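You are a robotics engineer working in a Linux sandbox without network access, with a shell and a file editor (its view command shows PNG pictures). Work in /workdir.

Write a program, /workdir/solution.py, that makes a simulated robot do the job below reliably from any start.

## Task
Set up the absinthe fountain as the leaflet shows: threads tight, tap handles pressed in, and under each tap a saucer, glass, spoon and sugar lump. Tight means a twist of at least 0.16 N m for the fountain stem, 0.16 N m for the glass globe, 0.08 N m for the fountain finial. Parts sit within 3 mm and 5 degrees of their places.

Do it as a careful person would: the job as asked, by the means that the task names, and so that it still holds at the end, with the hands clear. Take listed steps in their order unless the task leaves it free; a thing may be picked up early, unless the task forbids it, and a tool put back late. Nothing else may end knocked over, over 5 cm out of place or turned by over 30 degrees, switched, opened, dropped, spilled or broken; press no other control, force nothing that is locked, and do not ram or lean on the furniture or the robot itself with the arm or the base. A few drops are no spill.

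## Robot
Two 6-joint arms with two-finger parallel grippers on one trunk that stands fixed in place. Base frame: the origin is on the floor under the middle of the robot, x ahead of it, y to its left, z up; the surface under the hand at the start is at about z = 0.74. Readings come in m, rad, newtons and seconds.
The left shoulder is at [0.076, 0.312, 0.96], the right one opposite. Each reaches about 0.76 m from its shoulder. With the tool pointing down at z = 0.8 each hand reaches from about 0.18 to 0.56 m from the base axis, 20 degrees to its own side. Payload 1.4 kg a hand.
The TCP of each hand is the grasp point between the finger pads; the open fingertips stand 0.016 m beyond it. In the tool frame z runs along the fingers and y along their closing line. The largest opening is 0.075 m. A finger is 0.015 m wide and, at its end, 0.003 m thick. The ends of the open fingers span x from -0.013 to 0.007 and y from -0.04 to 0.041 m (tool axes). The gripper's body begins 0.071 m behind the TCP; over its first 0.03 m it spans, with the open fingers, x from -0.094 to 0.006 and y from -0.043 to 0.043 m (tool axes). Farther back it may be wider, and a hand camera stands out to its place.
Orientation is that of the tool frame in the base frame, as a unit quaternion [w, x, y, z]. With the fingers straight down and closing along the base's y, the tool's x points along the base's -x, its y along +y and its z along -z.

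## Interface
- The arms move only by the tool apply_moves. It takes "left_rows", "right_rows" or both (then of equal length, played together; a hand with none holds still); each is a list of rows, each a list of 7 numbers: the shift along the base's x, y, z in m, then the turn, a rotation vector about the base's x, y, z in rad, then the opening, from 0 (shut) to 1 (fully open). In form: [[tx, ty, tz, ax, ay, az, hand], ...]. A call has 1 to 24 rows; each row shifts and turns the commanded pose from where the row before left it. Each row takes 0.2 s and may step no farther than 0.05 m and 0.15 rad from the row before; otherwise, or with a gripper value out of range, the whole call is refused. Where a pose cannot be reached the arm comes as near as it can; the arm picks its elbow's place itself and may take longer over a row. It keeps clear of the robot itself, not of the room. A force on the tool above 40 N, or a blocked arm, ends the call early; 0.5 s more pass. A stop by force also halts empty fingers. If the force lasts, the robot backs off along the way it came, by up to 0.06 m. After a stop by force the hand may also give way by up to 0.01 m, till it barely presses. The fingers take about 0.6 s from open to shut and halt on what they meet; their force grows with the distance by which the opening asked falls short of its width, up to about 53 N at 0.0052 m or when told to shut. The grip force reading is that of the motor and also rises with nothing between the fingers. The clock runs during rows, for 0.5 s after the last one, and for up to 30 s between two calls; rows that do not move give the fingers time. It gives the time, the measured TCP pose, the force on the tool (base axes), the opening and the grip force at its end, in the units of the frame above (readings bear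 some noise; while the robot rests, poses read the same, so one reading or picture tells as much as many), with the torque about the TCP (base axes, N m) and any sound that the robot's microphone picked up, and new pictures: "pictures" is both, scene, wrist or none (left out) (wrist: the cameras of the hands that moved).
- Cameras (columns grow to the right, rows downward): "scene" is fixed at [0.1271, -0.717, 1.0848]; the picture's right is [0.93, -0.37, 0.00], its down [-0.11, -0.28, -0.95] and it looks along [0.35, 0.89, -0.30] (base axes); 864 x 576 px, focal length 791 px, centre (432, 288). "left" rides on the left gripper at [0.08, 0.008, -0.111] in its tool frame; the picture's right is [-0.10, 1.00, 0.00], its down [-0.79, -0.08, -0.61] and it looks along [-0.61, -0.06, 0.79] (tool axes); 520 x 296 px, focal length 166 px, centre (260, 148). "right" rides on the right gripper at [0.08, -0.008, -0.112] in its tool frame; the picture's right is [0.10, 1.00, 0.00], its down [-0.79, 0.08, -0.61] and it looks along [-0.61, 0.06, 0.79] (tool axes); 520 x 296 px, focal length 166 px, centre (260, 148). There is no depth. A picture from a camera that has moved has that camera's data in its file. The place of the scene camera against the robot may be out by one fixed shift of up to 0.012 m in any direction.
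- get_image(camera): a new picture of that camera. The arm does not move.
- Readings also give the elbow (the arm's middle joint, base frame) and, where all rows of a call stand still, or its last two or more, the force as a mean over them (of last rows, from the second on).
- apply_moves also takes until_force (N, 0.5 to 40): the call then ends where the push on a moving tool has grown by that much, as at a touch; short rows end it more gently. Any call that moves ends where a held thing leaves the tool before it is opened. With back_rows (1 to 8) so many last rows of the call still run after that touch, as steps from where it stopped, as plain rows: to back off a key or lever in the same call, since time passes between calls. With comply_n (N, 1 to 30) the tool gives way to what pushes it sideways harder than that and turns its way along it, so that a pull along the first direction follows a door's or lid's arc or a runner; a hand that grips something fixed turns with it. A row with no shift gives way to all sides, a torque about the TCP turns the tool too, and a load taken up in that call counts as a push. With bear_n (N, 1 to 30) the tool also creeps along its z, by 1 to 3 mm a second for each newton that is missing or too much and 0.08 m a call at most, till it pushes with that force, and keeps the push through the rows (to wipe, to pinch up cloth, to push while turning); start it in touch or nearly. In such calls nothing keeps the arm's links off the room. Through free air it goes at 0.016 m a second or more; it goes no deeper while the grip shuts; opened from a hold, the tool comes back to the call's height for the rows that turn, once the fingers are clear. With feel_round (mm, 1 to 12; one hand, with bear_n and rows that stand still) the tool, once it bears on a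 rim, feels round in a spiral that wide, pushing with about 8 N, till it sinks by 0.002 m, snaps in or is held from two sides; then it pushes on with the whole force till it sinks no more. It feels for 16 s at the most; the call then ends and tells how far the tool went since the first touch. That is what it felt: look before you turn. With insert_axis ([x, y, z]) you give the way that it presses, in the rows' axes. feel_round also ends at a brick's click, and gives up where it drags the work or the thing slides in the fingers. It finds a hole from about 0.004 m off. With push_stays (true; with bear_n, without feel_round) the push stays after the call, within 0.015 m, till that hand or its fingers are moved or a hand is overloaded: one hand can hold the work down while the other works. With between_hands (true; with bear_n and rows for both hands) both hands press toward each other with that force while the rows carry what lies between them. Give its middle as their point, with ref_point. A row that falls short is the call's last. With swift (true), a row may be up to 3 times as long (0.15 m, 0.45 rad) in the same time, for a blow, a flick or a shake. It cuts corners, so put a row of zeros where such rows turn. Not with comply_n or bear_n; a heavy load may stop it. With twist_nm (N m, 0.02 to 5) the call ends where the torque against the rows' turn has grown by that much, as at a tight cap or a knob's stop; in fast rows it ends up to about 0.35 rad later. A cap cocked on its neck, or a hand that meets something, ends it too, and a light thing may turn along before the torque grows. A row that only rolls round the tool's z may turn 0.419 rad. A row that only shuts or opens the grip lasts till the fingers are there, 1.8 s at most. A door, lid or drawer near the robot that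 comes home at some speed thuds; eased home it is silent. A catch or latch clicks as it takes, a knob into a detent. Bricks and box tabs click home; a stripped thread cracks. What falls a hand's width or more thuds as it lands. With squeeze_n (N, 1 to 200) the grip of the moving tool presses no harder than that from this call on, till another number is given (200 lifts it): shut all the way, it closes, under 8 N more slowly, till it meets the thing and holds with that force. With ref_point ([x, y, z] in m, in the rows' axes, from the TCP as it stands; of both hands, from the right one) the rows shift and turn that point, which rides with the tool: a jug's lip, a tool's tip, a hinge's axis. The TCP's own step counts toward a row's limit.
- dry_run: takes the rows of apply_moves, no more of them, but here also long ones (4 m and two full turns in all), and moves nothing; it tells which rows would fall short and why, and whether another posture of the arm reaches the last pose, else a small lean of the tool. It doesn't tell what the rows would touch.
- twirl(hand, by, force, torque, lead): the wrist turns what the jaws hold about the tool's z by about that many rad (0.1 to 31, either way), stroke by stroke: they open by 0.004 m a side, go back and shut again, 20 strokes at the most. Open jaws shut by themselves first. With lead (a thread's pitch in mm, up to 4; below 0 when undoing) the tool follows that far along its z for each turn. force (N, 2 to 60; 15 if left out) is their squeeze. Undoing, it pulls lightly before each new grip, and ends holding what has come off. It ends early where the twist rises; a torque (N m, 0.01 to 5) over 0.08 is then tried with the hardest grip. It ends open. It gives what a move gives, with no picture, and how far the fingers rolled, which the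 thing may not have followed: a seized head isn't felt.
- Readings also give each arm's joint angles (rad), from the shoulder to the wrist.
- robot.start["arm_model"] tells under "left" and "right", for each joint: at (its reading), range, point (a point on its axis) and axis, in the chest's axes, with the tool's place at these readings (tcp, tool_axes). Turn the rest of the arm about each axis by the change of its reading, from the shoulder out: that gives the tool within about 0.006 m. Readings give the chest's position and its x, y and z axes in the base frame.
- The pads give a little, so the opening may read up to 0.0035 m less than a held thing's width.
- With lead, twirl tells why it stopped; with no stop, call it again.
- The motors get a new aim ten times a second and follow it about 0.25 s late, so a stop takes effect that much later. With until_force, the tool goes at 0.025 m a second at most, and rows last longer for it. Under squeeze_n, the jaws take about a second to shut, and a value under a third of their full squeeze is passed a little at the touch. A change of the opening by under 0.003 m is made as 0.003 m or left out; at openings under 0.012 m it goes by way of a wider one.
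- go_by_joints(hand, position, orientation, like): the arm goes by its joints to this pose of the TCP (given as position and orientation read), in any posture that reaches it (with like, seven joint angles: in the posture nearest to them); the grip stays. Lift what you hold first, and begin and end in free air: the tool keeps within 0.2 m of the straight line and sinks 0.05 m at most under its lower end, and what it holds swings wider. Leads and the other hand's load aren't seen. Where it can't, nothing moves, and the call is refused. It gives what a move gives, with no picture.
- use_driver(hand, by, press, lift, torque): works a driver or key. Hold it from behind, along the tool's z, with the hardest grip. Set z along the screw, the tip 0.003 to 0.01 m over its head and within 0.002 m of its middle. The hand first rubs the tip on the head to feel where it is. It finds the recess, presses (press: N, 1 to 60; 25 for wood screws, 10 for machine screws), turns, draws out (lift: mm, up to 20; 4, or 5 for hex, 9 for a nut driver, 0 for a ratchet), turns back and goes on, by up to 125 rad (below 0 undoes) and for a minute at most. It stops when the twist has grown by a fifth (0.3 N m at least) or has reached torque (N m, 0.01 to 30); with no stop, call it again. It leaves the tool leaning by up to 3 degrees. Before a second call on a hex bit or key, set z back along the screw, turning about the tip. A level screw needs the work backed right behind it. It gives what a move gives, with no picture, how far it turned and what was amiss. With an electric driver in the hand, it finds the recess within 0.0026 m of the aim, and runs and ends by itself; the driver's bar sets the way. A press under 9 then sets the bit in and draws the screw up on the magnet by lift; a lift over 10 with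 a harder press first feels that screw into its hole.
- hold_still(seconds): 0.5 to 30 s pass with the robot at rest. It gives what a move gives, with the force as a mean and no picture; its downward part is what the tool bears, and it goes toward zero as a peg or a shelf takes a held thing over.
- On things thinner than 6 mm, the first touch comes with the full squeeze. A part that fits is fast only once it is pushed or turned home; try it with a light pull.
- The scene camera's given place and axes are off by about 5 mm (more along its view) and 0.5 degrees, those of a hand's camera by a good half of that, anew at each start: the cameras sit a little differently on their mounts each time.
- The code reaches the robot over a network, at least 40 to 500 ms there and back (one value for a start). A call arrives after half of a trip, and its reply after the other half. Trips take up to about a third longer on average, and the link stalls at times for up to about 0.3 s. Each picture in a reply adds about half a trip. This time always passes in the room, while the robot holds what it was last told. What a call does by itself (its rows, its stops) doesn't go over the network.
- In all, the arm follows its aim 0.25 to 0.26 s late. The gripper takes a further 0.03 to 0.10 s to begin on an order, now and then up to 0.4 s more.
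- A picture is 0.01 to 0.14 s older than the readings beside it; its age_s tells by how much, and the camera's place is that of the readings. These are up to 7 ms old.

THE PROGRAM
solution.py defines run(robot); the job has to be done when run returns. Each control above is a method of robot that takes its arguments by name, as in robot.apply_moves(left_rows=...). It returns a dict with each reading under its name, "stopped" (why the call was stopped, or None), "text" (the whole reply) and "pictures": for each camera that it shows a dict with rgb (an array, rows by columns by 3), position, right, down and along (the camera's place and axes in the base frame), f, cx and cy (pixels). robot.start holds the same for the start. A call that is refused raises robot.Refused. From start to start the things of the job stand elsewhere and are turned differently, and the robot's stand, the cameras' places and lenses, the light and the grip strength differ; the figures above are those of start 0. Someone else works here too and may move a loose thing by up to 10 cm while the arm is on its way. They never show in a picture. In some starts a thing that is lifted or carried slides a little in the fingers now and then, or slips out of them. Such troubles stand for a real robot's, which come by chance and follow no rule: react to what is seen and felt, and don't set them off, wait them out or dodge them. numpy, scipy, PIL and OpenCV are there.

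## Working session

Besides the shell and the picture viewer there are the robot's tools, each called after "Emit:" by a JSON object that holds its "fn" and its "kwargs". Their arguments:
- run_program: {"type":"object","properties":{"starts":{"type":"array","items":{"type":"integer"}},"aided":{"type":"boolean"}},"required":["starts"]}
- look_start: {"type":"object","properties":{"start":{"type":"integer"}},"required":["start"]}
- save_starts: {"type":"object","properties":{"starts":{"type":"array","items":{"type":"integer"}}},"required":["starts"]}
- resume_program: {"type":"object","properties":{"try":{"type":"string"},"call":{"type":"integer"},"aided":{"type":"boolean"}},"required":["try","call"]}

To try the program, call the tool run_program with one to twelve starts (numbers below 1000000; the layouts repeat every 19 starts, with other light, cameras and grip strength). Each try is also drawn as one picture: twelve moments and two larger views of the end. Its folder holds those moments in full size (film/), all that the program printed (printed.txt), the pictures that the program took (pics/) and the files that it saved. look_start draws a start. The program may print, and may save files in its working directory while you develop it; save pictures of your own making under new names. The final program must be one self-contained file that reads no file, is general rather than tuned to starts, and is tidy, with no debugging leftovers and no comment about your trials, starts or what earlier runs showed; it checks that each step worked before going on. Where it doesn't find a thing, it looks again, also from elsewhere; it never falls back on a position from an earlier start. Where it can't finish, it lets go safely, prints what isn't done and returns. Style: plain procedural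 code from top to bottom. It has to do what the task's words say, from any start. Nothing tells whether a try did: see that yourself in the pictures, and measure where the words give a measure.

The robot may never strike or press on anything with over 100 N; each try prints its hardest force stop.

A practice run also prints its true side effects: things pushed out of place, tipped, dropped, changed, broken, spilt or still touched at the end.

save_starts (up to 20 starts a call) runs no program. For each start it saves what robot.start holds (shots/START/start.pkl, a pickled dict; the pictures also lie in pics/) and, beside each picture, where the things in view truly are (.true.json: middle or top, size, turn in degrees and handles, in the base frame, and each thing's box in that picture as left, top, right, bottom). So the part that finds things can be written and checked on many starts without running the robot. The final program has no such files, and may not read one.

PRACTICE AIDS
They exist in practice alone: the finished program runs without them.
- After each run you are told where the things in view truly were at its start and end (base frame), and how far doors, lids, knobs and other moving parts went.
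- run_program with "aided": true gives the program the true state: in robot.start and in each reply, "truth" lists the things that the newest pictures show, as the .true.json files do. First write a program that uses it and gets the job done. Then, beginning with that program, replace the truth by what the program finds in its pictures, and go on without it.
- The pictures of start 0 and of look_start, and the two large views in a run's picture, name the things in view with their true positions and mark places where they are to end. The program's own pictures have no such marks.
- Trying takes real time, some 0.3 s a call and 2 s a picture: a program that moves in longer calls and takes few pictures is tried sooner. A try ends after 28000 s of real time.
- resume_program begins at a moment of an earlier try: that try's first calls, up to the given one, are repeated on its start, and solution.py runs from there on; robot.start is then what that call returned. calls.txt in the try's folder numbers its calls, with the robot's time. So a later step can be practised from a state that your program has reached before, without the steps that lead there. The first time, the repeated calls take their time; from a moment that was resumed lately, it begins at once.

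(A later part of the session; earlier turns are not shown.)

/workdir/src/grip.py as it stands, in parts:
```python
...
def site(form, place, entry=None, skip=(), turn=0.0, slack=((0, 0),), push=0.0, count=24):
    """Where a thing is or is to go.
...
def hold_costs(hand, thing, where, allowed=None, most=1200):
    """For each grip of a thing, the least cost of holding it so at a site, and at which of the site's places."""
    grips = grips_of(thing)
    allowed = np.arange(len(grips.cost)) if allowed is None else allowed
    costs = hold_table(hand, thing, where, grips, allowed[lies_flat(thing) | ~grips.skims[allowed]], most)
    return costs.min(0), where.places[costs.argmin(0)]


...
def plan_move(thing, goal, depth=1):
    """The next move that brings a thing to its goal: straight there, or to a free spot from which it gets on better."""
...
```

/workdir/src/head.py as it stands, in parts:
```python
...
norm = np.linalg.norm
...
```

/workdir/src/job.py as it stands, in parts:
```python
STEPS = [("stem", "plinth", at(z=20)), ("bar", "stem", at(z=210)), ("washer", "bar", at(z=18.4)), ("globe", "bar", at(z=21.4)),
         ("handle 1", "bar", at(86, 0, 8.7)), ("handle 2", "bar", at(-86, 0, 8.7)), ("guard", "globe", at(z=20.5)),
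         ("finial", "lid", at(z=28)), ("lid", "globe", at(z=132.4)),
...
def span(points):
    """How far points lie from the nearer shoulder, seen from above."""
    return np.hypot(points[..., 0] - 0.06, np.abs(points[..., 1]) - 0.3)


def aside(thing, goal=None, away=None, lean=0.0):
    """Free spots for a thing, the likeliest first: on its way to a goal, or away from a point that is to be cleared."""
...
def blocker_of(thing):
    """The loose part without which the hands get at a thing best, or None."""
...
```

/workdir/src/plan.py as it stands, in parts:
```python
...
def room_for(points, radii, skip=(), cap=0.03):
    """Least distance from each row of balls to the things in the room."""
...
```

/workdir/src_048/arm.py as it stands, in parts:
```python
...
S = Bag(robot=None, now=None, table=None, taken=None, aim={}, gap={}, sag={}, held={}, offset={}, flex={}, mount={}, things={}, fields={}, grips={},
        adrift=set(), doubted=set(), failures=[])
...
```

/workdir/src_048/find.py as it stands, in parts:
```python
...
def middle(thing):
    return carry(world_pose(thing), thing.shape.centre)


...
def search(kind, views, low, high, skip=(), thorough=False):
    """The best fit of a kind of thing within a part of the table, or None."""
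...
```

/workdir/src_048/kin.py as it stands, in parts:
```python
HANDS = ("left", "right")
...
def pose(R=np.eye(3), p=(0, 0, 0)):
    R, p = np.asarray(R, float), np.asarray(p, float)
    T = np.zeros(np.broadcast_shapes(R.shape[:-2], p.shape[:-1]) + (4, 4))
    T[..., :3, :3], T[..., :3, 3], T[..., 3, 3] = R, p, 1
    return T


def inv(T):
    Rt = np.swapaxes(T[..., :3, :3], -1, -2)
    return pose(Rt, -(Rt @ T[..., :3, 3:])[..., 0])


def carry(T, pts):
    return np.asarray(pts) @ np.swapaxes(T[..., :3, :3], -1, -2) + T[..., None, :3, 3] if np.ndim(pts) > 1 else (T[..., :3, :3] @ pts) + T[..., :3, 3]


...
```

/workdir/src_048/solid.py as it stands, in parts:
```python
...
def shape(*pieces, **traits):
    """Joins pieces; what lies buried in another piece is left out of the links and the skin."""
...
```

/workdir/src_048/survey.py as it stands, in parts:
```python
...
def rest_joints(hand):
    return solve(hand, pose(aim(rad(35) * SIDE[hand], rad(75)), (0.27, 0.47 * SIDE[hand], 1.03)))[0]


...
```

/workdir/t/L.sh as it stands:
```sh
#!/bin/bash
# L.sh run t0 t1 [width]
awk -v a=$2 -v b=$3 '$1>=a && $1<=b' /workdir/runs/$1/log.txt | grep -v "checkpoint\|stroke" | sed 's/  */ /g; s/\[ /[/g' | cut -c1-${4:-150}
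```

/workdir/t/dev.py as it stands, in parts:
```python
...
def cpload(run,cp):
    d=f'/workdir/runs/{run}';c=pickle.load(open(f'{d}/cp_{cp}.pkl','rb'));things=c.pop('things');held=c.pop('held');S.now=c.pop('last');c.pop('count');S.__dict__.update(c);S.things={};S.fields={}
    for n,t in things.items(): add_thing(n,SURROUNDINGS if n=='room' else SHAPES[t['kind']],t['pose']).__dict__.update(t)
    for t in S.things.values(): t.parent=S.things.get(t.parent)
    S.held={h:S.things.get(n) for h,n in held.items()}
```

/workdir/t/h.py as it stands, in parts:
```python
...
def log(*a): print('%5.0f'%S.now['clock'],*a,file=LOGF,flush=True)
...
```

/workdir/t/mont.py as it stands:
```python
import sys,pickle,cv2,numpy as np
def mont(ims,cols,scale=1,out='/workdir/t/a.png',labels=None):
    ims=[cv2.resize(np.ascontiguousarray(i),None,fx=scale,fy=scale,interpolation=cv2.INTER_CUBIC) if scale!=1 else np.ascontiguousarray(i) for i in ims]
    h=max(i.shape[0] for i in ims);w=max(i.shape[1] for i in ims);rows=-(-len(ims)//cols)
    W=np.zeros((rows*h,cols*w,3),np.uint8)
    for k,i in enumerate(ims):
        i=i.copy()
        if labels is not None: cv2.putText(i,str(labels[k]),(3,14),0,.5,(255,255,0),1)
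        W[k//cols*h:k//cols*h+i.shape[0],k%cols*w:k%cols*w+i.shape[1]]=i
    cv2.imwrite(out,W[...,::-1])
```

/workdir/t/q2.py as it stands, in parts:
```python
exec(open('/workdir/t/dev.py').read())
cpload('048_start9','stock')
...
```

View /workdir/t/b.png

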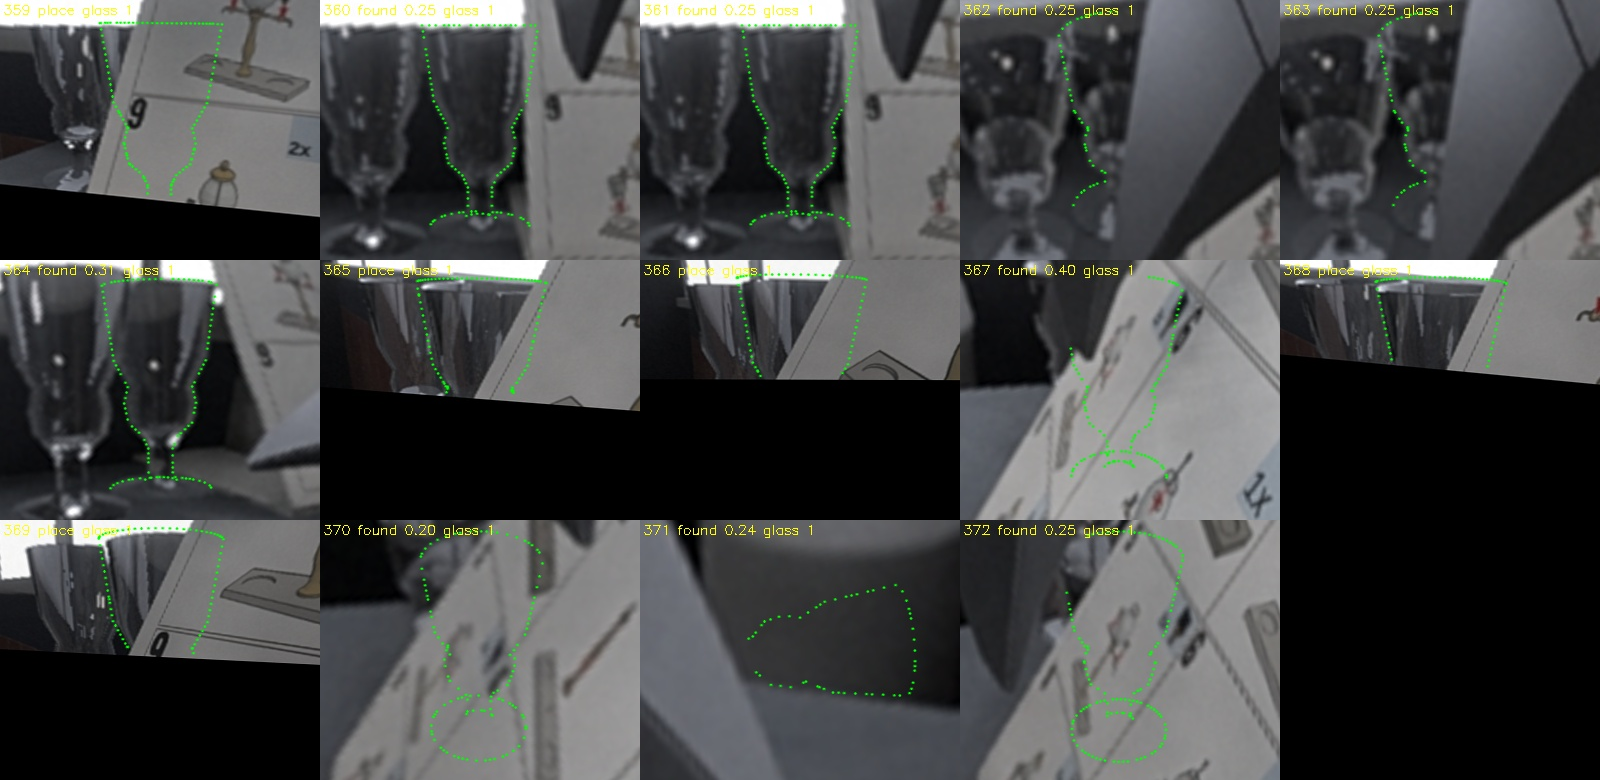

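View /workdir/t/a.png

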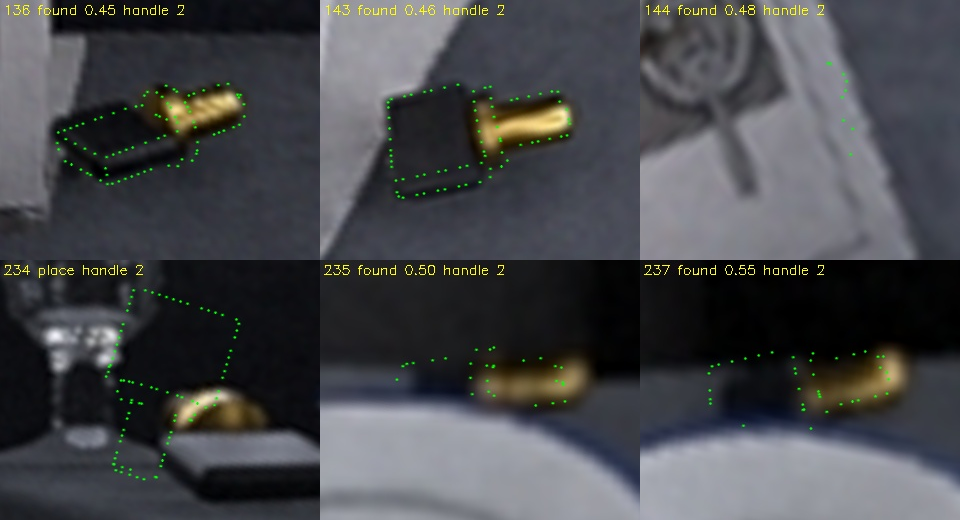

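View /workdir/runs/049_start75/film.png

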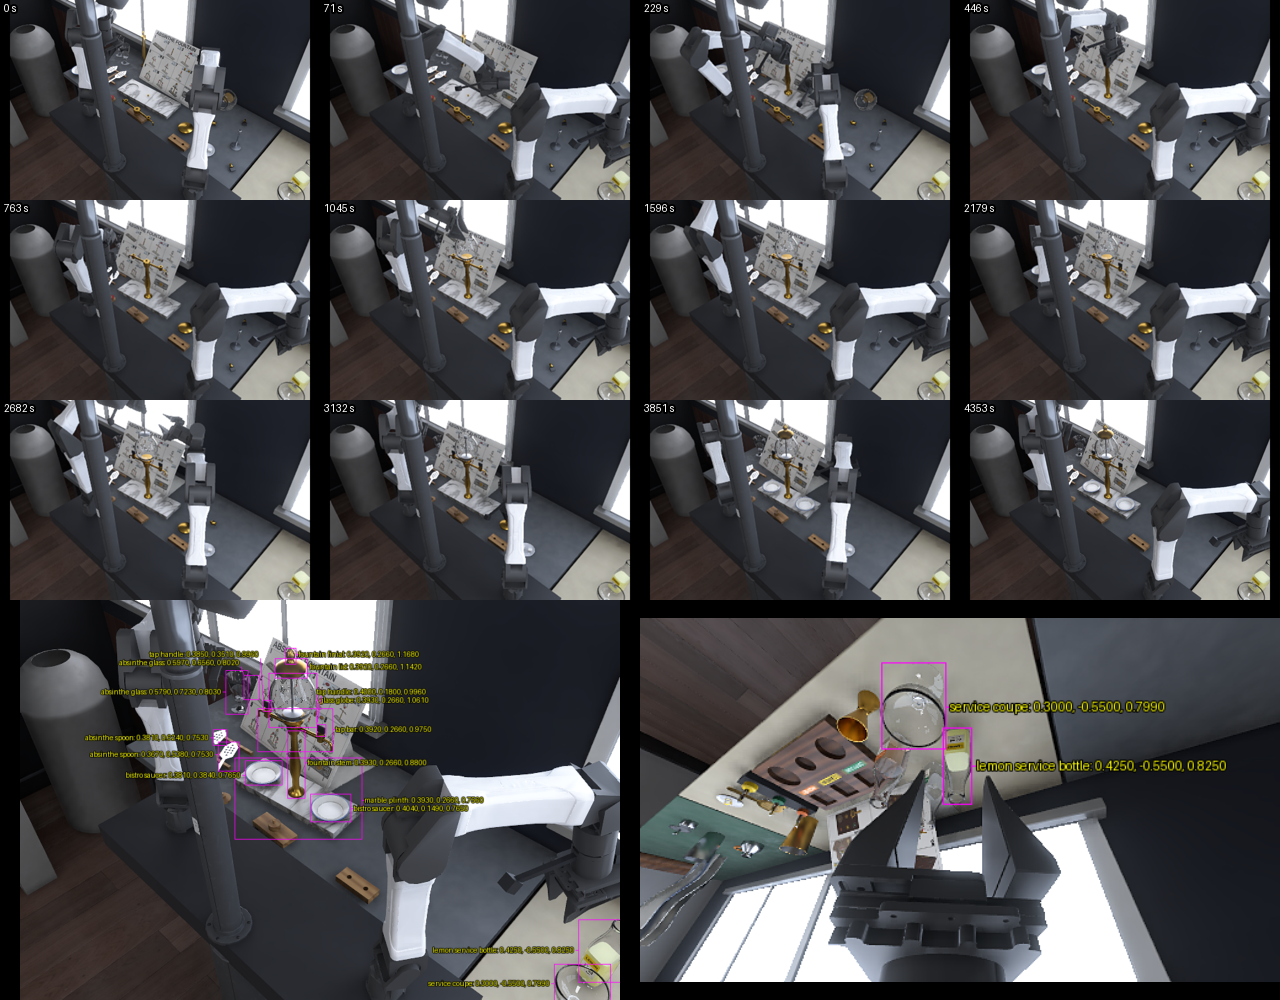

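```bash
cd /workdir; ls runs/049_start75/film; bash t/L.sh 049_start75 640 760 150 | grep -v "align\|inspect" | head -20; cat > t/q3.py <<'E'
exec(open('/workdir/t/dev.py').read())
for run in ('049_start70','049_start78'):
    cpload(run,'end');J={h:rest_joints(h) for h in HANDS};joints=lambda h:J[h];S.grips={}
    t=S.things['handle 2'];t.lost=t.absent=False
    print(run,'pos',(middle(t)*1000).round(),'axis',t.pose[:3,2].round(2),'span',span(middle(t)).round(3),'leaflet frame',(carry(inv(S.things['leaflet'].pose),middle(t))*1000).round(),'room',room_for(carry(t.pose,t.shape.skin)[None],0,(t.name,'room')))
    for fails in (S.failures,[]):
        here=site(t.shape,t.pose,count=36)
        print({h:np.sort(hold_costs(h,t,here)[0])[:4].round(1) for h in HANDS})
    for n,e in S.things.items():
        if n!='room' and e is not t and norm(middle(e)-middle(t))<.3:
            e.absent=True;print('  without',n,{h:np.isfinite(hold_costs(h,t,here)[0]).sum() for h in HANDS});e.absent=False
    b=blocker_of(t);print('blocker',b and b.name)
    if b: print([bool(plan_move(b,spot,0)) for spot in aside(b,away=middle(t))[:5]])
E
python3 t/q3.py
```

```text
00_0s.png
01_71s.png
02_229s.png
03_446s.png
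04_763s.png
05_1045s.png
06_1596s.png
07_2179s.png
08_2682s.png
09_3132s.png
10_3851s.png
11_4353s.png
 650 [26] hold bar d[0.4 0.2 -0.1] r[-0.5 0.6 -0.3] sup [39 60] [120 189]
 664 [31] hold bar d[0. -0.4 1.2] r[0.4 -0.2 0.9] sup [43 43 58] [140 162 194]
 683 dab [0. 0. 0.] [-0.1 0.2 0. ] h 26.6 mouth 30.0 F[0.9 0.2 -0.1] M[-0.01, -0.02, 0.02] gap 35.2 grip 37
 685 at 12.0 push 0.0 [0.1 0.2 11.7] F[0.4 0.2 -2.1] M[-0.02, 0.04, 0.01] gap 35.2 grip 37
 686 at 0.0 push 0.0 [0.6 0.2 0.6] F[-0.4 -0.7 -0.7] M[0.01, 0.04, 0.04] gap 35.2 grip 37
 688 handed [0.3 -0.1 0.1] F[-0.3 0. -0.3] M[0.0, -0.02, 0.0] gap 35.2 grip 37
 694 off [-0. 1.6 0.3] 1.0 deg
 694 ===== washer left c2.9 at [0. 0. 1.5] w32/54 p75/75 to [390.9 262.7 987.9] final
 715 [40] neighbour spoon 1 d[0.5 -0.8 -0.1] r[-0. 0. -0.8] sup [15] [73]
 715 TROUBLE the spoon 1 has been moved
 748 [41] found 0.24 spoon 1 d[-7.5 -2.4 -1.2] r[0. 0.1 -1.7] sup [40 15 22] [32 101 46]
 748 [42] found 0.46 spoon 1 d[-1.6 -0.3 0.6] r[-0.1 0.2 0.5] sup [52 44 42 45] [174 172 124 194]
 748 ===== washer left c2.9 at [0. 0. 1.5] w32/54 p75/75 to [390.9 262.7 987.9] final
049_start70 pos [463. 790. 744.] axis [-0.97  0.04 -0.23] span 0.634 leaflet frame [-30. 569.   6.] room [0.012]
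{'left': array([inf, inf, inf, inf]), 'right': array([inf, inf, inf, inf])}
{'left': array([inf, inf, inf, inf]), 'right': array([inf, inf, inf, inf])}
  without saucer 1 {'left': np.int64(0), 'right': np.int64(0)}
  without saucer 2 {'left': np.int64(0), 'right': np.int64(0)}
  without rack {'left': np.int64(0), 'right': np.int64(0)}
  without spoon 1 {'left': np.int64(0), 'right': np.int64(0)}
  without glass 1 {'left': np.int64(0), 'right': np.int64(0)}
  without glass 2 {'left': np.int64(0), 'right': np.int64(0)}
blocker None
049_start78 pos [512. 128. 744.] axis [-0.53  0.82 -0.2 ] span 0.483 leaflet frame [  50. -228.    5.] room [0.]
{'left': array([2.7, inf, inf, inf]), 'right': array([inf, inf, inf, inf])}
{'left': array([2.7, inf, inf, inf]), 'right': array([inf, inf, inf, inf])}
  without plinth {'left': np.int64(1), 'right': np.int64(0)}
  without leaflet {'left': np.int64(53), 'right': np.int64(0)}
  without holder {'left': np.int64(1), 'right': np.int64(0)}
  without lid {'left': np.int64(1), 'right': np.int64(0)}
  without stem {'left': np.int64(1), 'right': np.int64(0)}
  without finial {'left': np.int64(1), 'right': np.int64(0)}
  without guard {'left': np.int64(1), 'right': np.int64(0)}
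blocker None
```

```bash
cd /workdir; sed -n 1,75p src/calib.py; grep -n "^def \|^[A-Z]" src/sight.py; grep -n -A7 "^def project\|^def screens_before\|^def place_in" src/sight.py
```

```text
CAMERA_AXES = [[-0.0976, 0.9952, 0.0], [-0.7868, -0.0772, -0.6123], [-0.6094, -0.0598, 0.7906]]
CAMERA_PLACE = (0.080, 0.0079, -0.1115)
USUAL_FLEX = rad([0.0, 0.042, 0.025, 0.32, 0.62, 0.35])


def nominal_mount(hand):
    s = SIDE[hand]
    u, _, vt = np.linalg.svd(np.array(CAMERA_AXES).T * [[s, 1, 1], [1, s, s], [s, 1, 1]])
    return pose(u @ vt, np.multiply(CAMERA_PLACE, (1, s, 1)))


def snap(hand):
    """A new picture of a hand's camera, with all that is needed to place it."""
    picture = S.robot.get_image(camera=hand)["pictures"][hand]
    view = Bag(hand=hand, rgb=np.asarray(picture["rgb"], np.uint8), f=picture["f"], read=read_joints(hand), gap=gap(hand),
               centre=np.array([picture["cx"], picture["cy"]]) - 0.5, torque=borne_torque(hand),
               time=S.now["clock"], gaps={h: gap(h) for h in HANDS}, facing=read_joints(other(hand)),
               facing_torque=borne_torque(other(hand)))
    place_view(view)
    prepare(view)
    return view


def place_view(view, play=0.0):
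    view.q = view.read + S.offset[view.hand] + S.flex[view.hand] * view.torque + play
    view.tool = fk(view.hand, view.q)
    view.pose = view.tool @ S.mount[view.hand]
    partner = other(view.hand)
    q = view.facing + S.offset[partner] + S.flex[partner] * view.facing_torque
    view.tools = {view.hand: view.tool, partner: fk(partner, q)}
    view.arm = np.c_[arm_balls(partner, q, 0), RADII][np.r_[:ARM_COUNT, -7:0]]


def project(view, points):
    """Pixels and depths of points in the base frame."""
    local = (points - view.pose[:3, 3]) @ view.pose[:3, :3]
    return local[..., :2] / np.maximum(local[..., 2:], 1e-3) * view.f + view.centre, local[..., 2]


def camera_rays(view, pixels):
    return unit(np.concatenate([(pixels - view.centre) / view.f, np.ones(np.shape(pixels)[:-1] + (1,))], -1))


def describe(view):
    grey = (255 * (cv2.cvtColor(view.rgb, cv2.COLOR_RGB2GRAY) / 255) ** 0.7).astype(np.uint8)
    sift = cv2.SIFT_create(900, contrastThreshold=0.015, enable_precise_upscale=True)
    spots, looks = sift.detectAndCompute(grey, cv2.erode(1 - view.mask, np.ones((9, 9))))
    view.spots = camera_rays(view, np.array([k.pt for k in spots]))
    view.sizes = np.array([k.size for k in spots])
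    view.looks = np.sqrt(looks / looks.sum(1, keepdims=True))


def match_views(views):
    """Pairs of like spots, as rows of view, spot, view, spot."""
    pairs = []
    for i, a in enumerate(views):
        for j, b in enumerate(views[:i]):
            likeness = a.looks @ b.looks.T
            best = likeness.argmax(1)
            top = np.partition(likeness, -2, 1)[:, -2:]
            ia = np.nonzero((1 - top[:, 1] < 0.62 * (1 - top[:, 0])) & (likeness.argmax(0)[best] == np.arange(len(best))))[0]
            pairs.append(np.c_[np.full(len(ia), i), ia, np.full(len(ia), j), best[ia]])
    return np.concatenate(pairs)


def ray_miss(a, b, base):
    return (np.cross(a, b) * base).sum(1) / np.sqrt((np.cross(base, a) ** 2 + np.cross(base, b) ** 2).sum(1) + 1e-7)


def calibrate(views, pairs, mount_terms=None):
    """Finds joint offsets, joint flex and camera mounts that make the rays of matched spots meet."""
    count = len(views)
    first = np.cumsum([0] + [len(v.spots) for v in views])
    spots, sizes = np.concatenate([v.spots for v in views]), np.concatenate([v.sizes for v in views])
    ia, ib = first[pairs[:, 0]] + pairs[:, 1], first[pairs[:, 2]] + pairs[:, 3]
1:THIRDS = np.full(3, 1 / 3, np.float32)
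2:SWELLING = (1.2, 0.45)
5:def ramp(x, low, high):
9:def lookup(image, pixels):
14:def tints(view, rgb):
21:def likeness(view, rgb, material):
37:def prepare(view):
48:def place_in(view, thing):
52:def behind_hand(view, points):
56:def screens_before(view, centre, size, skip=()):
69:def behind_arm(view, points):
76:def in_picture(view, pixels, depth, border=3):
81:def edges_in(view, form, place, screens=(), most=200):
96:def edge_profiles(view, edges, reach):
118:def glass_profiles(edges, rows, strength, scale):
128:def peaks_of(strength, change):
136:def edge_slopes(view, edges, place):
143:def guess(form, place, spread, skip=(), hand=None):
148:def edge_misses(view, form, place, screens, width, flaws=np.zeros(4)):
173:def fit(guesses, views, ranges=(0.004, 0.002, 0.001, 0.0005, 0.0003), shake=0.0006):
211:def doubt(place, shift, lift, tilt, turn, up=EZ):
48:def place_in(view, thing):
49-    return thing.pose if thing.hand is None else view.tools[thing.hand] @ thing.in_hand
50-
51-
52-def behind_hand(view, points):
53-    return lookup(view.mask, project(view, np.atleast_2d(points))[0][None])[0] > 0
54-
55-
56:def screens_before(view, centre, size, skip=()):
57-    """The pieces of the hands and the known things that may hide something round a point."""
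58-    way = view.pose[:3, 3] - centre
59-    items = [(t.shape, place_in(view, t), 0.0006) for t in S.things.values() if t.name not in skip and t.since <= view.time and not t.absent]
60-    items += [(form, view.tools[hand] @ place, -0.0008) for hand in HANDS for form, place in hand_parts(view.gaps[hand])]
61-    screens = [screen for item in items for screen in opaque(*item)]
62-    frames, boxes = np.array([frame for _, frame, _ in screens]), np.array([piece.box for piece, _, _ in screens])
63-    share = np.linspace(0, 0.95, 20)[:, None]
```

```bash
cd /workdir; bash t/L.sh 049_start73 1085 1135 170; python3 - <<'E'
import re
for l in open('/workdir/runs/049_start72/log.txt'):
    if re.search(r'\] \w+ (bar|globe|handle \d) ',l) and int(l.split()[0])>2255 and int(l.split()[0])<5300 or re.search('blocked|did not go',l) and int(l.split()[0])>2255: print(re.sub(r' +',' ',l)[:130].rstrip())
E
```

```text
 1090 dab [0. 0. 0.] [0.6 -0.6 -0. ] h 6.5 mouth 9.7 F[-0.2 -0.5 0.3] M[-0.01, 0.04, -0.01] gap 23.1 grip 27
 1091 at 0.0 push 0.0 [0.5 -0.4 0.7] F[0. 1.1 0. ] M[-0.02, -0.03, -0.01] gap 23.1 grip 26
 1091 #677 apply_moves heard: snap
 1096 press 16.1 [1.4 -0.5 -2.3] F[0.4 2. 0.6] M[-0.07, 0.01, 0.02] gap 23.1 grip 26
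 1100 squared [0. -0. 0.3] push -0.5 1 [0.7 -0.1 -1.5] F[1. 0.8 -0.6] M[0.08, 0.04, -0.01] gap 23.1 grip 26
 1105 [90] inspect handle 1 d[0.5 2.4 1.8] r[0.7 0.5 7.8] sup [22 14] [61 85]
 1105 [92] inspect bar d[-0.1 0.4 -0. ] r[0. 0. -0.5] sup [8 12] [174 107]
 1105 off [1.5 1.9 1.8] 8.4 deg
 1128 [94] place bar d[-0.7 0.2 -0.9] r[0. -0. -1.] sup [63 48 50] [135 111 140]
 1128 [95] inspect handle 1 d[0.5 0.4 0.1] r[-1. -0.4 0.7] sup [38 33 35 37 36] [57 90 37 57 27]
 1128 [97] inspect bar d[0. 0.2 0.2] r[0. 0. 0.2] sup [33 45 63 49 51] [165 64 124 107 136]
 1128 off [0. 0.6 0. ] 16.8 deg
 1128 TROUBLE the handle 1 sits off its place
 1132 ===== straighten left c0.8 at [0. -2. 25.9] w22/44 p-1/-1 to [485.1 165.6 973.7]
 2269 [160] inspect handle 2 d[1.7 -0.1 -0.1] r[-0.3 0.9 -0.5] sup [43 37] [53 53]
 2269 [162] inspect bar d[-0. 0.1 0.3] r[-0.1 -0. -0.9] sup [42 43] [176 184]
 2390 [177] align globe d[-1.1 -0. 0.1] r[-0. -0. -0.] sup [27 65] [201 17]
 2406 [182] align globe d[-0.4 0.7 0.1] r[-0.1 -0. -0. ] sup [27 18 55] [207 90 54]
 2447 [187] align globe d[0.1 0.4 -0.5] r[-0.1 0.1 0. ] sup [33 25 58] [243 256 97]
 2462 [191] inspect globe d[-0.2 0.3 -0.8] r[0.1 -0. -0. ] sup [55 30] [108 242]
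 2486 [195] inspect globe d[-0.5 0.3 0.2] r[-0. -0. 0.] sup [53 28 31 54 50] [110 239 114 108 126]
 2580 settle blocked [ 2.5 -3.1 4.9] [ 4.9 -5.7 14.1] F[-0.5 0.2 -2.1] M[-0.01, -0.03, 0.02] gap 20.5 grip 28
 3202 [234] align globe d[-1.6 -0.1 0.6] r[0. -0. -0.] sup [62 44] [64 79]
 3222 [239] align globe d[1.7 -0.1 2.2] r[-0.1 0.1 0. ] sup [61 53 28] [62 93 58]
 3327 TROUBLE the lid did not go in
 3348 [244] align globe d[-1. -1. -1.6] r[0. -0.1 -0. ] sup [26 25] [151 83]
 3373 [249] align globe d[0.2 0.7 -1.5] r[0.1 -0.1 -0. ] sup [27 33 49] [150 212 58]
 3398 [253] inspect globe d[0.1 0.3 -0.6] r[0. -0. -0.] sup [57 32] [ 48 199]
 3398 [257] inspect globe d[0.1 0.3 -0.6] r[0. -0. -0.] sup [57 32] [ 48 199]
 5285 [617] place bar d[-2.9 1.1 0.4] r[-0.1 -0. 0.5] sup [64 54 44] [110 100 107]
 5285 [618] inspect handle 1 d[-0.8 0.4 0.3] r[-1. -0.5 -2.6] sup [41 36 21] [76 24 55]
 5285 [620] inspect bar d[-0.2 0.3 -0.1] r[-0.1 -0. 0.1] sup [67 55 49] [105 99 106]
```

```bash
cd /workdir; ls src; wc -l src/*.py; ps aux | grep dog | head; nproc; cat t/ed.py; cat t/fin.py
```

```text
ORDER
arm.py
calib.py
find.py
grip.py
handle.py
head.py
job.py
kin.py
look.py
parts.py
plan.py
seats.py
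sight.py
solid.py
survey.py
   208 src/arm.py
   120 src/calib.py
   275 src/find.py
   312 src/grip.py
   511 src/handle.py
    14 src/head.py
   245 src/job.py
   102 src/kin.py
   192 src/look.py
    95 src/parts.py
   248 src/plan.py
    38 src/seats.py
   218 src/sight.py
   162 src/solid.py
    55 src/survey.py
  2795 total
root        49  0.0  0.0      0     0 ?        S    Dec24   0:00 [watchdogd]
agent    17777  0.0  0.0   4320  2656 ?        S    08:26   0:00 grep dog
2
def sub(p,*pairs):
    p='/workdir/src/'+p+'.py' if '/' not in p else p
    s=open(p).read()
    for a,b in pairs:
        assert s.count(a)==1,(p,a,s.count(a))
        s=s.replace(a,b)
    open(p,'w').write(s)
def func(p,name,text):
    import re
    p='/workdir/src/'+p+'.py';s=open(p).read()
    m=re.search(r'^def %s\(.*?(?=^\S|\Z)'%name,s,re.S|re.M);assert m,name
    s=s[:m.start()]+(text.strip('\n')+'\n\n\n' if text else '')+s[m.end():]
    open(p,'w').write(s.rstrip('\n')+'\n')
import re
mods=[open(f'/workdir/src/{m}.py').read().strip('\n') for m in open('/workdir/src/ORDER').read().split()]
out=mods[0]
for a,m in zip(mods,mods[1:]):
    out+=('\n\n\n' if m.startswith(('def ','class ')) or a.split('\n')[-1].startswith(' ') else '\n\n')+m
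out='\n'.join(l for l in out.split('\n') if not l.endswith('# dev'))+'\n'
compile(out,'solution.py','exec');open('/workdir/solution.py','w').write(out);print(len(out.split('\n')),'lines')
```

```bash
cd /workdir; cat src/job.py
```

```text
STEPS = [("stem", "plinth", at(z=20)), ("bar", "stem", at(z=210)), ("washer", "bar", at(z=18.4)), ("globe", "bar", at(z=21.4)),
         ("handle 1", "bar", at(86, 0, 8.7)), ("handle 2", "bar", at(-86, 0, 8.7)), ("guard", "globe", at(z=20.5)),
         ("finial", "lid", at(z=28)), ("lid", "globe", at(z=132.4)),
         ("saucer 1", "plinth", at(118, 0, 15)), ("saucer 2", "plinth", at(-118, 0, 15)),
         ("glass 1", "saucer 1", at(z=4.5)), ("glass 2", "saucer 2", at(z=4.5)),
         ("spoon 1", "glass 1", at(z=126, turn=(0, 0, 90))), ("spoon 2", "glass 2", at(z=126, turn=(0, 0, 90))),
         ("sugar 1", "spoon 1", at(z=2)), ("sugar 2", "spoon 2", at(z=2))]
STOCK = ["plinth", "leaflet", "saucer 1", "saucer 2", "holder", "bar", "bar stand", "rack", "washer", "washer stand", "lid", "stem", "dish",
         "finial", "handle 1", "handle 2", "spoon 1", "spoon 2", "globe", "glass 1", "glass 2", "guard", "sugar 1", "sugar 2"]
BEARING_REACH = 0.505


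def take_stock(views):
    """Finds the table and everything on it; what the pictures do not show counts as lost."""
    S.table, S.things = pose(p=TABLE_Z * EZ), {}
    find_table(views)
    for name in STOCK:
        kind, low, high = name.rstrip(" 12"), -TABLE_HALF - 0.02, TABLE_HALF + 0.02
        if kind == "sugar" and not S.things["dish"].lost:
            low, high = carry(inv(S.table), middle(S.things["dish"]))[:2] + np.array([[-0.03], [0.03]])
        result = search(kind, views, low, high)
        thing = add_thing(name, SHAPES[kind], result.place if result else S.table)
        thing.lost = thing.absent = not result or result.score < 0.15
        thing.misses = 4 * thing.lost
        log("  stock", name, "%.2f" % (result.score if result else 0), carry(inv(S.table), middle(thing)) * 1000)  # dev
        if kind in ("plinth", "dish"):
            level_table(views)
    S.fields.clear()
    add_thing("room", SURROUNDINGS, S.table)
    plinth = S.things["plinth"]
    plinth.pose = min(like_places(plinth.shape, plinth.pose), key=lambda place: place[1, 0])


def span(points):
    """How far points lie from the nearer shoulder, seen from above."""
    return np.hypot(points[..., 0] - 0.06, np.abs(points[..., 1]) - 0.3)


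def aside(thing, goal=None, away=None, lean=0.0):
    """Free spots for a thing, the likeliest first: on its way to a goal, or away from a point that is to be cleared."""
    spots = free_spots(thing, lean)
    cost = 4 * norm(spots[:, :3, 3] - middle(thing), axis=1) + 2 * (spots[:, 2, 2] < 0.9) + rng.exponential(0.3, len(spots))
    cost += 10 * (norm(spots[:, :2, 3] - S.things["plinth"].pose[:2, 3], axis=1) < 0.25)
    if thing.kind == "lid":
        cost += 10 * ramp(np.abs(span(spots[:, :3, 3]) - 0.38), 0.05, 0.12)
    if goal:
        cost += np.minimum(promise(thing, spots, {hand: hold_costs(hand, thing, goal) for hand in HANDS}), 8)
    if away is not None:
        cost += 10 * (norm(spots[:, :2, 3] - away[:2], axis=1) < 0.22)
    if thing.hand:
        T = spots[:, None] @ like_places(thing.shape, np.eye(4)) @ inv(thing.in_hand)
        low = over_table(thing.hand, T.reshape(-1, 4, 4), np.full(T[..., 0, 0].size, thing.grip.opening)).reshape(T.shape[:2]) < 0
        cost += 20 * ((solve(thing.hand, T)[1] < 0.05) | low).all(1)
    else:
        here = site(thing.shape, thing.pose, count=36)
        cost += np.minimum(promise(thing, spots, {hand: hold_costs(hand, thing, here) for hand in HANDS}), 30)
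    spots = list(spots[np.argsort(cost)[:25]])
    if thing.kind in ("spoon", "washer", "bar") and thing.home is not None and norm(thing.home[:3, 3] - thing.pose[:3, 3]) > 0.1:
        spots.insert(0, thing.home)
    return [spot_site(thing, spot) for spot in spots]


def spot_for(thing, goal=None):
    """A spot at which a held thing can be put down with the grip as it is, and the way there."""
    spots = (spot for lean in (0.0, 0.3, 0.6, 0.9) for spot in aside(thing, goal, lean=lean) if landing(thing, spot))
    for spot in islice(spots, 8):
        way = approach(thing, spot)
        if way:
            log("===== aside", thing.name, way.place[:3, 3] * 1000)  # dev
            return spot, way
    raise Trouble(f"there is no spot to put the {thing.name} down")


def blocker_of(thing):
    """The loose part without which the hands get at a thing best, or None."""
    here, gains = site(thing.shape, thing.pose, count=36), {}
    near = [t for t in S.things.values() if t.kind in HOLDS and t is not thing and not t.parent and norm(middle(t) - middle(thing)) < 0.22]
    for each in near:
        each.absent = True
        gains[each.name] = sum(np.exp(-hold_costs(hand, thing, here)[0] / 3).sum() for hand in HANDS) * (1 + middle(each)[2] - middle(thing)[2])
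        each.absent = False
    return max((each for each in near if gains[each.name]), key=lambda each: gains[each.name], default=None)


def fetch(thing, goal, first=None):
    """Picks a thing up, or first another that is named, lies on it or is in the way; gives the spot that this is to be carried to, if not to the goal."""
    burden = max((t for t in S.things.values() if thing in family(t)[1:]), key=lambda t: len(family(t)), default=first)
    move, thing.pose = None, shifted(thing.pose, max(-height_over_table(thing), 0) * up())
    for _ in range(0 if burden else 3):
        move = plan_move(thing, goal) or move
        if move and (move.site is goal or move.onward):
            break
        del S.grips[thing.name, thing.kind], thing.onward[:]
    if move is None:
        blocker = burden or blocker_of(thing)
        moves = (plan_move(blocker, spot, 0) for spot in aside(blocker, away=middle(thing))[:3]) if blocker else ()
        move = next(filter(None, moves), None)
        if move is None:
            S.grips.clear()
            lose(thing, "cannot be gripped")
        thing = blocker
    log("=====", thing.name, told(move), "final" if move.site is goal else "stop")  # dev
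    pick(thing, move)
    thing.onward = thing.onward + move.onward
    return None if move.site is goal else move.site


def check_seat(thing, views, leeway):
    """Makes sure by sight that a thing sits at its place, on its own seat and in the whole."""
    parent, how = thing.parent, FITTINGS[thing.kind]
    aside_by, above, turned = inspect(thing, views)
    thing.off = (parent.off + aside_by) * bool(how.drop or not how.feels)
    faults = [norm(aside_by) / (0.002 if how.drop else 0.0025), norm(thing.off) / 0.0026, abs(above) / 0.003, turned / how.turn]
    worst = 0 if how.thread else faults[-1] if thing.fast else max(faults)
    if worst > leeway or how.push and not thing.fast:
        thing.parent, thing.done, thing.faults = parent if thing.fast else None, False, thing.faults + 1
        thing.lead = thing.lead - (aside_by + parent.off / 2) / 2 * bool(how.drop and norm(aside_by) < 0.005)
        raise Trouble(f"the {thing.name} sits off its place")
    shift_thing(thing, shifted(parent.pose @ thing.seat, aside_by))
    thing.done, thing.amiss = True, worst > 1.65


def recover(thing, parent, seat):
    """Looks for whatever has been lost; a thing that was lost near its seat is first looked for on it."""
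    near = norm(horizontal(thing.pose[:3, 3] - (parent.pose @ seat)[:3, 3])) < 0.04
    if thing.lost and near and not (thing.sought or thing.parent or family(parent)[-1].lost):
        thing.parent, thing.seat, thing.pose = parent, seat, parent.pose @ seat
        thing.sought, thing.lost, thing.absent = True, False, False
        inspect(thing, [])
        thing.sought, thing.faults = False, thing.faults + 3
    for each in list(S.things.values()):
        needed = each is thing or each in family(parent)
        if each.lost or each.absent and needed:
            relocate(each)
        if each.absent and needed:
            raise Impasse(f"the {each.name} cannot be found")


def advance(thing, parent, seat, plan):
    """Takes the next step that brings a thing onto its seat."""
    held, how, hands = S.held["left"] or S.held["right"], FITTINGS[thing.kind], []
    for hand in HANDS if plan.upset else ():
        get_clear(hand)
    plan.upset = False
    recover(thing, parent, seat)
    if thing.parent and how.push and thing.fast:
        hands = straighten(thing)
    if thing.parent is None:
        goal = seat_site(thing, parent, inv(parent.pose) @ shifted(parent.pose @ seat, thing.lead - parent.off / 2))
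        too_far = parent.kind == "lid" and span(parent.pose[:3, 3]) > BEARING_REACH and plan.troubles < 4
        if held is None:
            plan.stop = fetch(thing, goal, parent if too_far else None)
            return
        way = approach(held, plan.stop or goal) if (plan.stop or held is thing and not too_far) and held.grip.faults < 3 else None
        if way is None:
            (plan.stop, way), held.grip.faults = spot_for(held, goal if held is thing else None), 0
        try:
            if plan.stop:
                put_down(held, way)
                return
            hands = mount(thing, parent, way)
        except Trouble:
            held.grip.faults += 1
            S.failures += [way.place @ inv(held.in_hand)] * (held.grip.faults > 1)
            lift_off(held, way)
            raise
        thing.parent, thing.seat = parent, seat
        if not how.thread:
            rest = min(like_places(thing.shape, parent.pose @ seat), key=lambda place: norm(place - thing.pose))
            thing.pose = shifted(rest, horizontal(thing.pose[:3, 3] - rest[:3, 3]))
    if how.thread and not thing.fast:
        checkpoint(thing.name + "_started")  # dev
        hands = tighten(thing)
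    if thing.kind == "finial":
        thing.done, parent.kind, parent.shape = True, "crowned lid", SHAPES["crowned lid"]
        del S.things[thing.name]
    else:
        check_seat(thing, [look(hand) for hand in hands], 1 + 0.07 * thing.faults)


def install(name, parent_name, seat):
    thing, parent, plan = S.things[name], S.things[parent_name], Bag(stop=None, upset=False, troubles=0)
    for _ in range(40):
        try:
            advance(thing, parent, seat, plan)
        except MISHAPS as trouble:
            log("TROUBLE", trouble if isinstance(trouble, Trouble) else traceback.format_exc())  # dev
            plan.upset, plan.troubles = True, plan.troubles + 1
            if plan.troubles > 10:
                raise
        if thing.done:
            checkpoint(name.replace(" ", ""))  # dev
            return
    raise Trouble(f"the {name} could not be brought to its place")


def undone():
    return [step for step in STEPS if step[0] in S.things and not S.things[step[0]].done]


def review():
    """Looks the taps and the place settings over once more; a part that has been shifted counts as not done."""
    for names in (["handle 1", "handle 2"], *([f"{kind} {number}" for kind in ("saucer", "glass", "spoon", "sugar")] for number in "12")):
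        things = [S.things[name] for name in names]
        try:
            views = find_bar(S.things["bar"]) if things[0].fast else glance(middle(things[1]) + 0.03 * up(), 4, skip=names)
            for thing in things:
                check_seat(thing, views, FITTINGS[thing.kind].leeway + 0.07 * thing.faults)
        except Trouble as trouble:
            log("REVIEW", trouble)  # dev
            for thing in things:
                thing.done &= not family(thing)[-1].lost


def leave():
    """Puts down what the hands still hold, and takes them clear of the work."""
    for hand in HANDS:
        try:
            if S.held[hand]:
                put_down(S.held[hand], spot_for(S.held[hand])[1])
        except MISHAPS:
            let_down(hand)
    for hand in HANDS:
        try:
            get_clear(hand)
            park(hand)
        except MISHAPS as trouble:
            print(f"The {hand} hand is not at rest: {trouble}.")


def run(robot):
    begin(robot)
    try:
        take_stock(survey())
        for _ in range(3):
            while undone():
                install(*undone()[0])
            review()
            if not undone():
                break
    except (Impasse, *MISHAPS) as trouble:
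        print(f"Stopped: {trouble}.")
    leave()
    missing = [step[0] for step in (undone() if "plinth" in S.things else STEPS)] + [t.name for t in S.things.values() if t.done and t.amiss]
    print("Not done: " + ", ".join(missing) + "." if missing else "The fountain is set up.")
```

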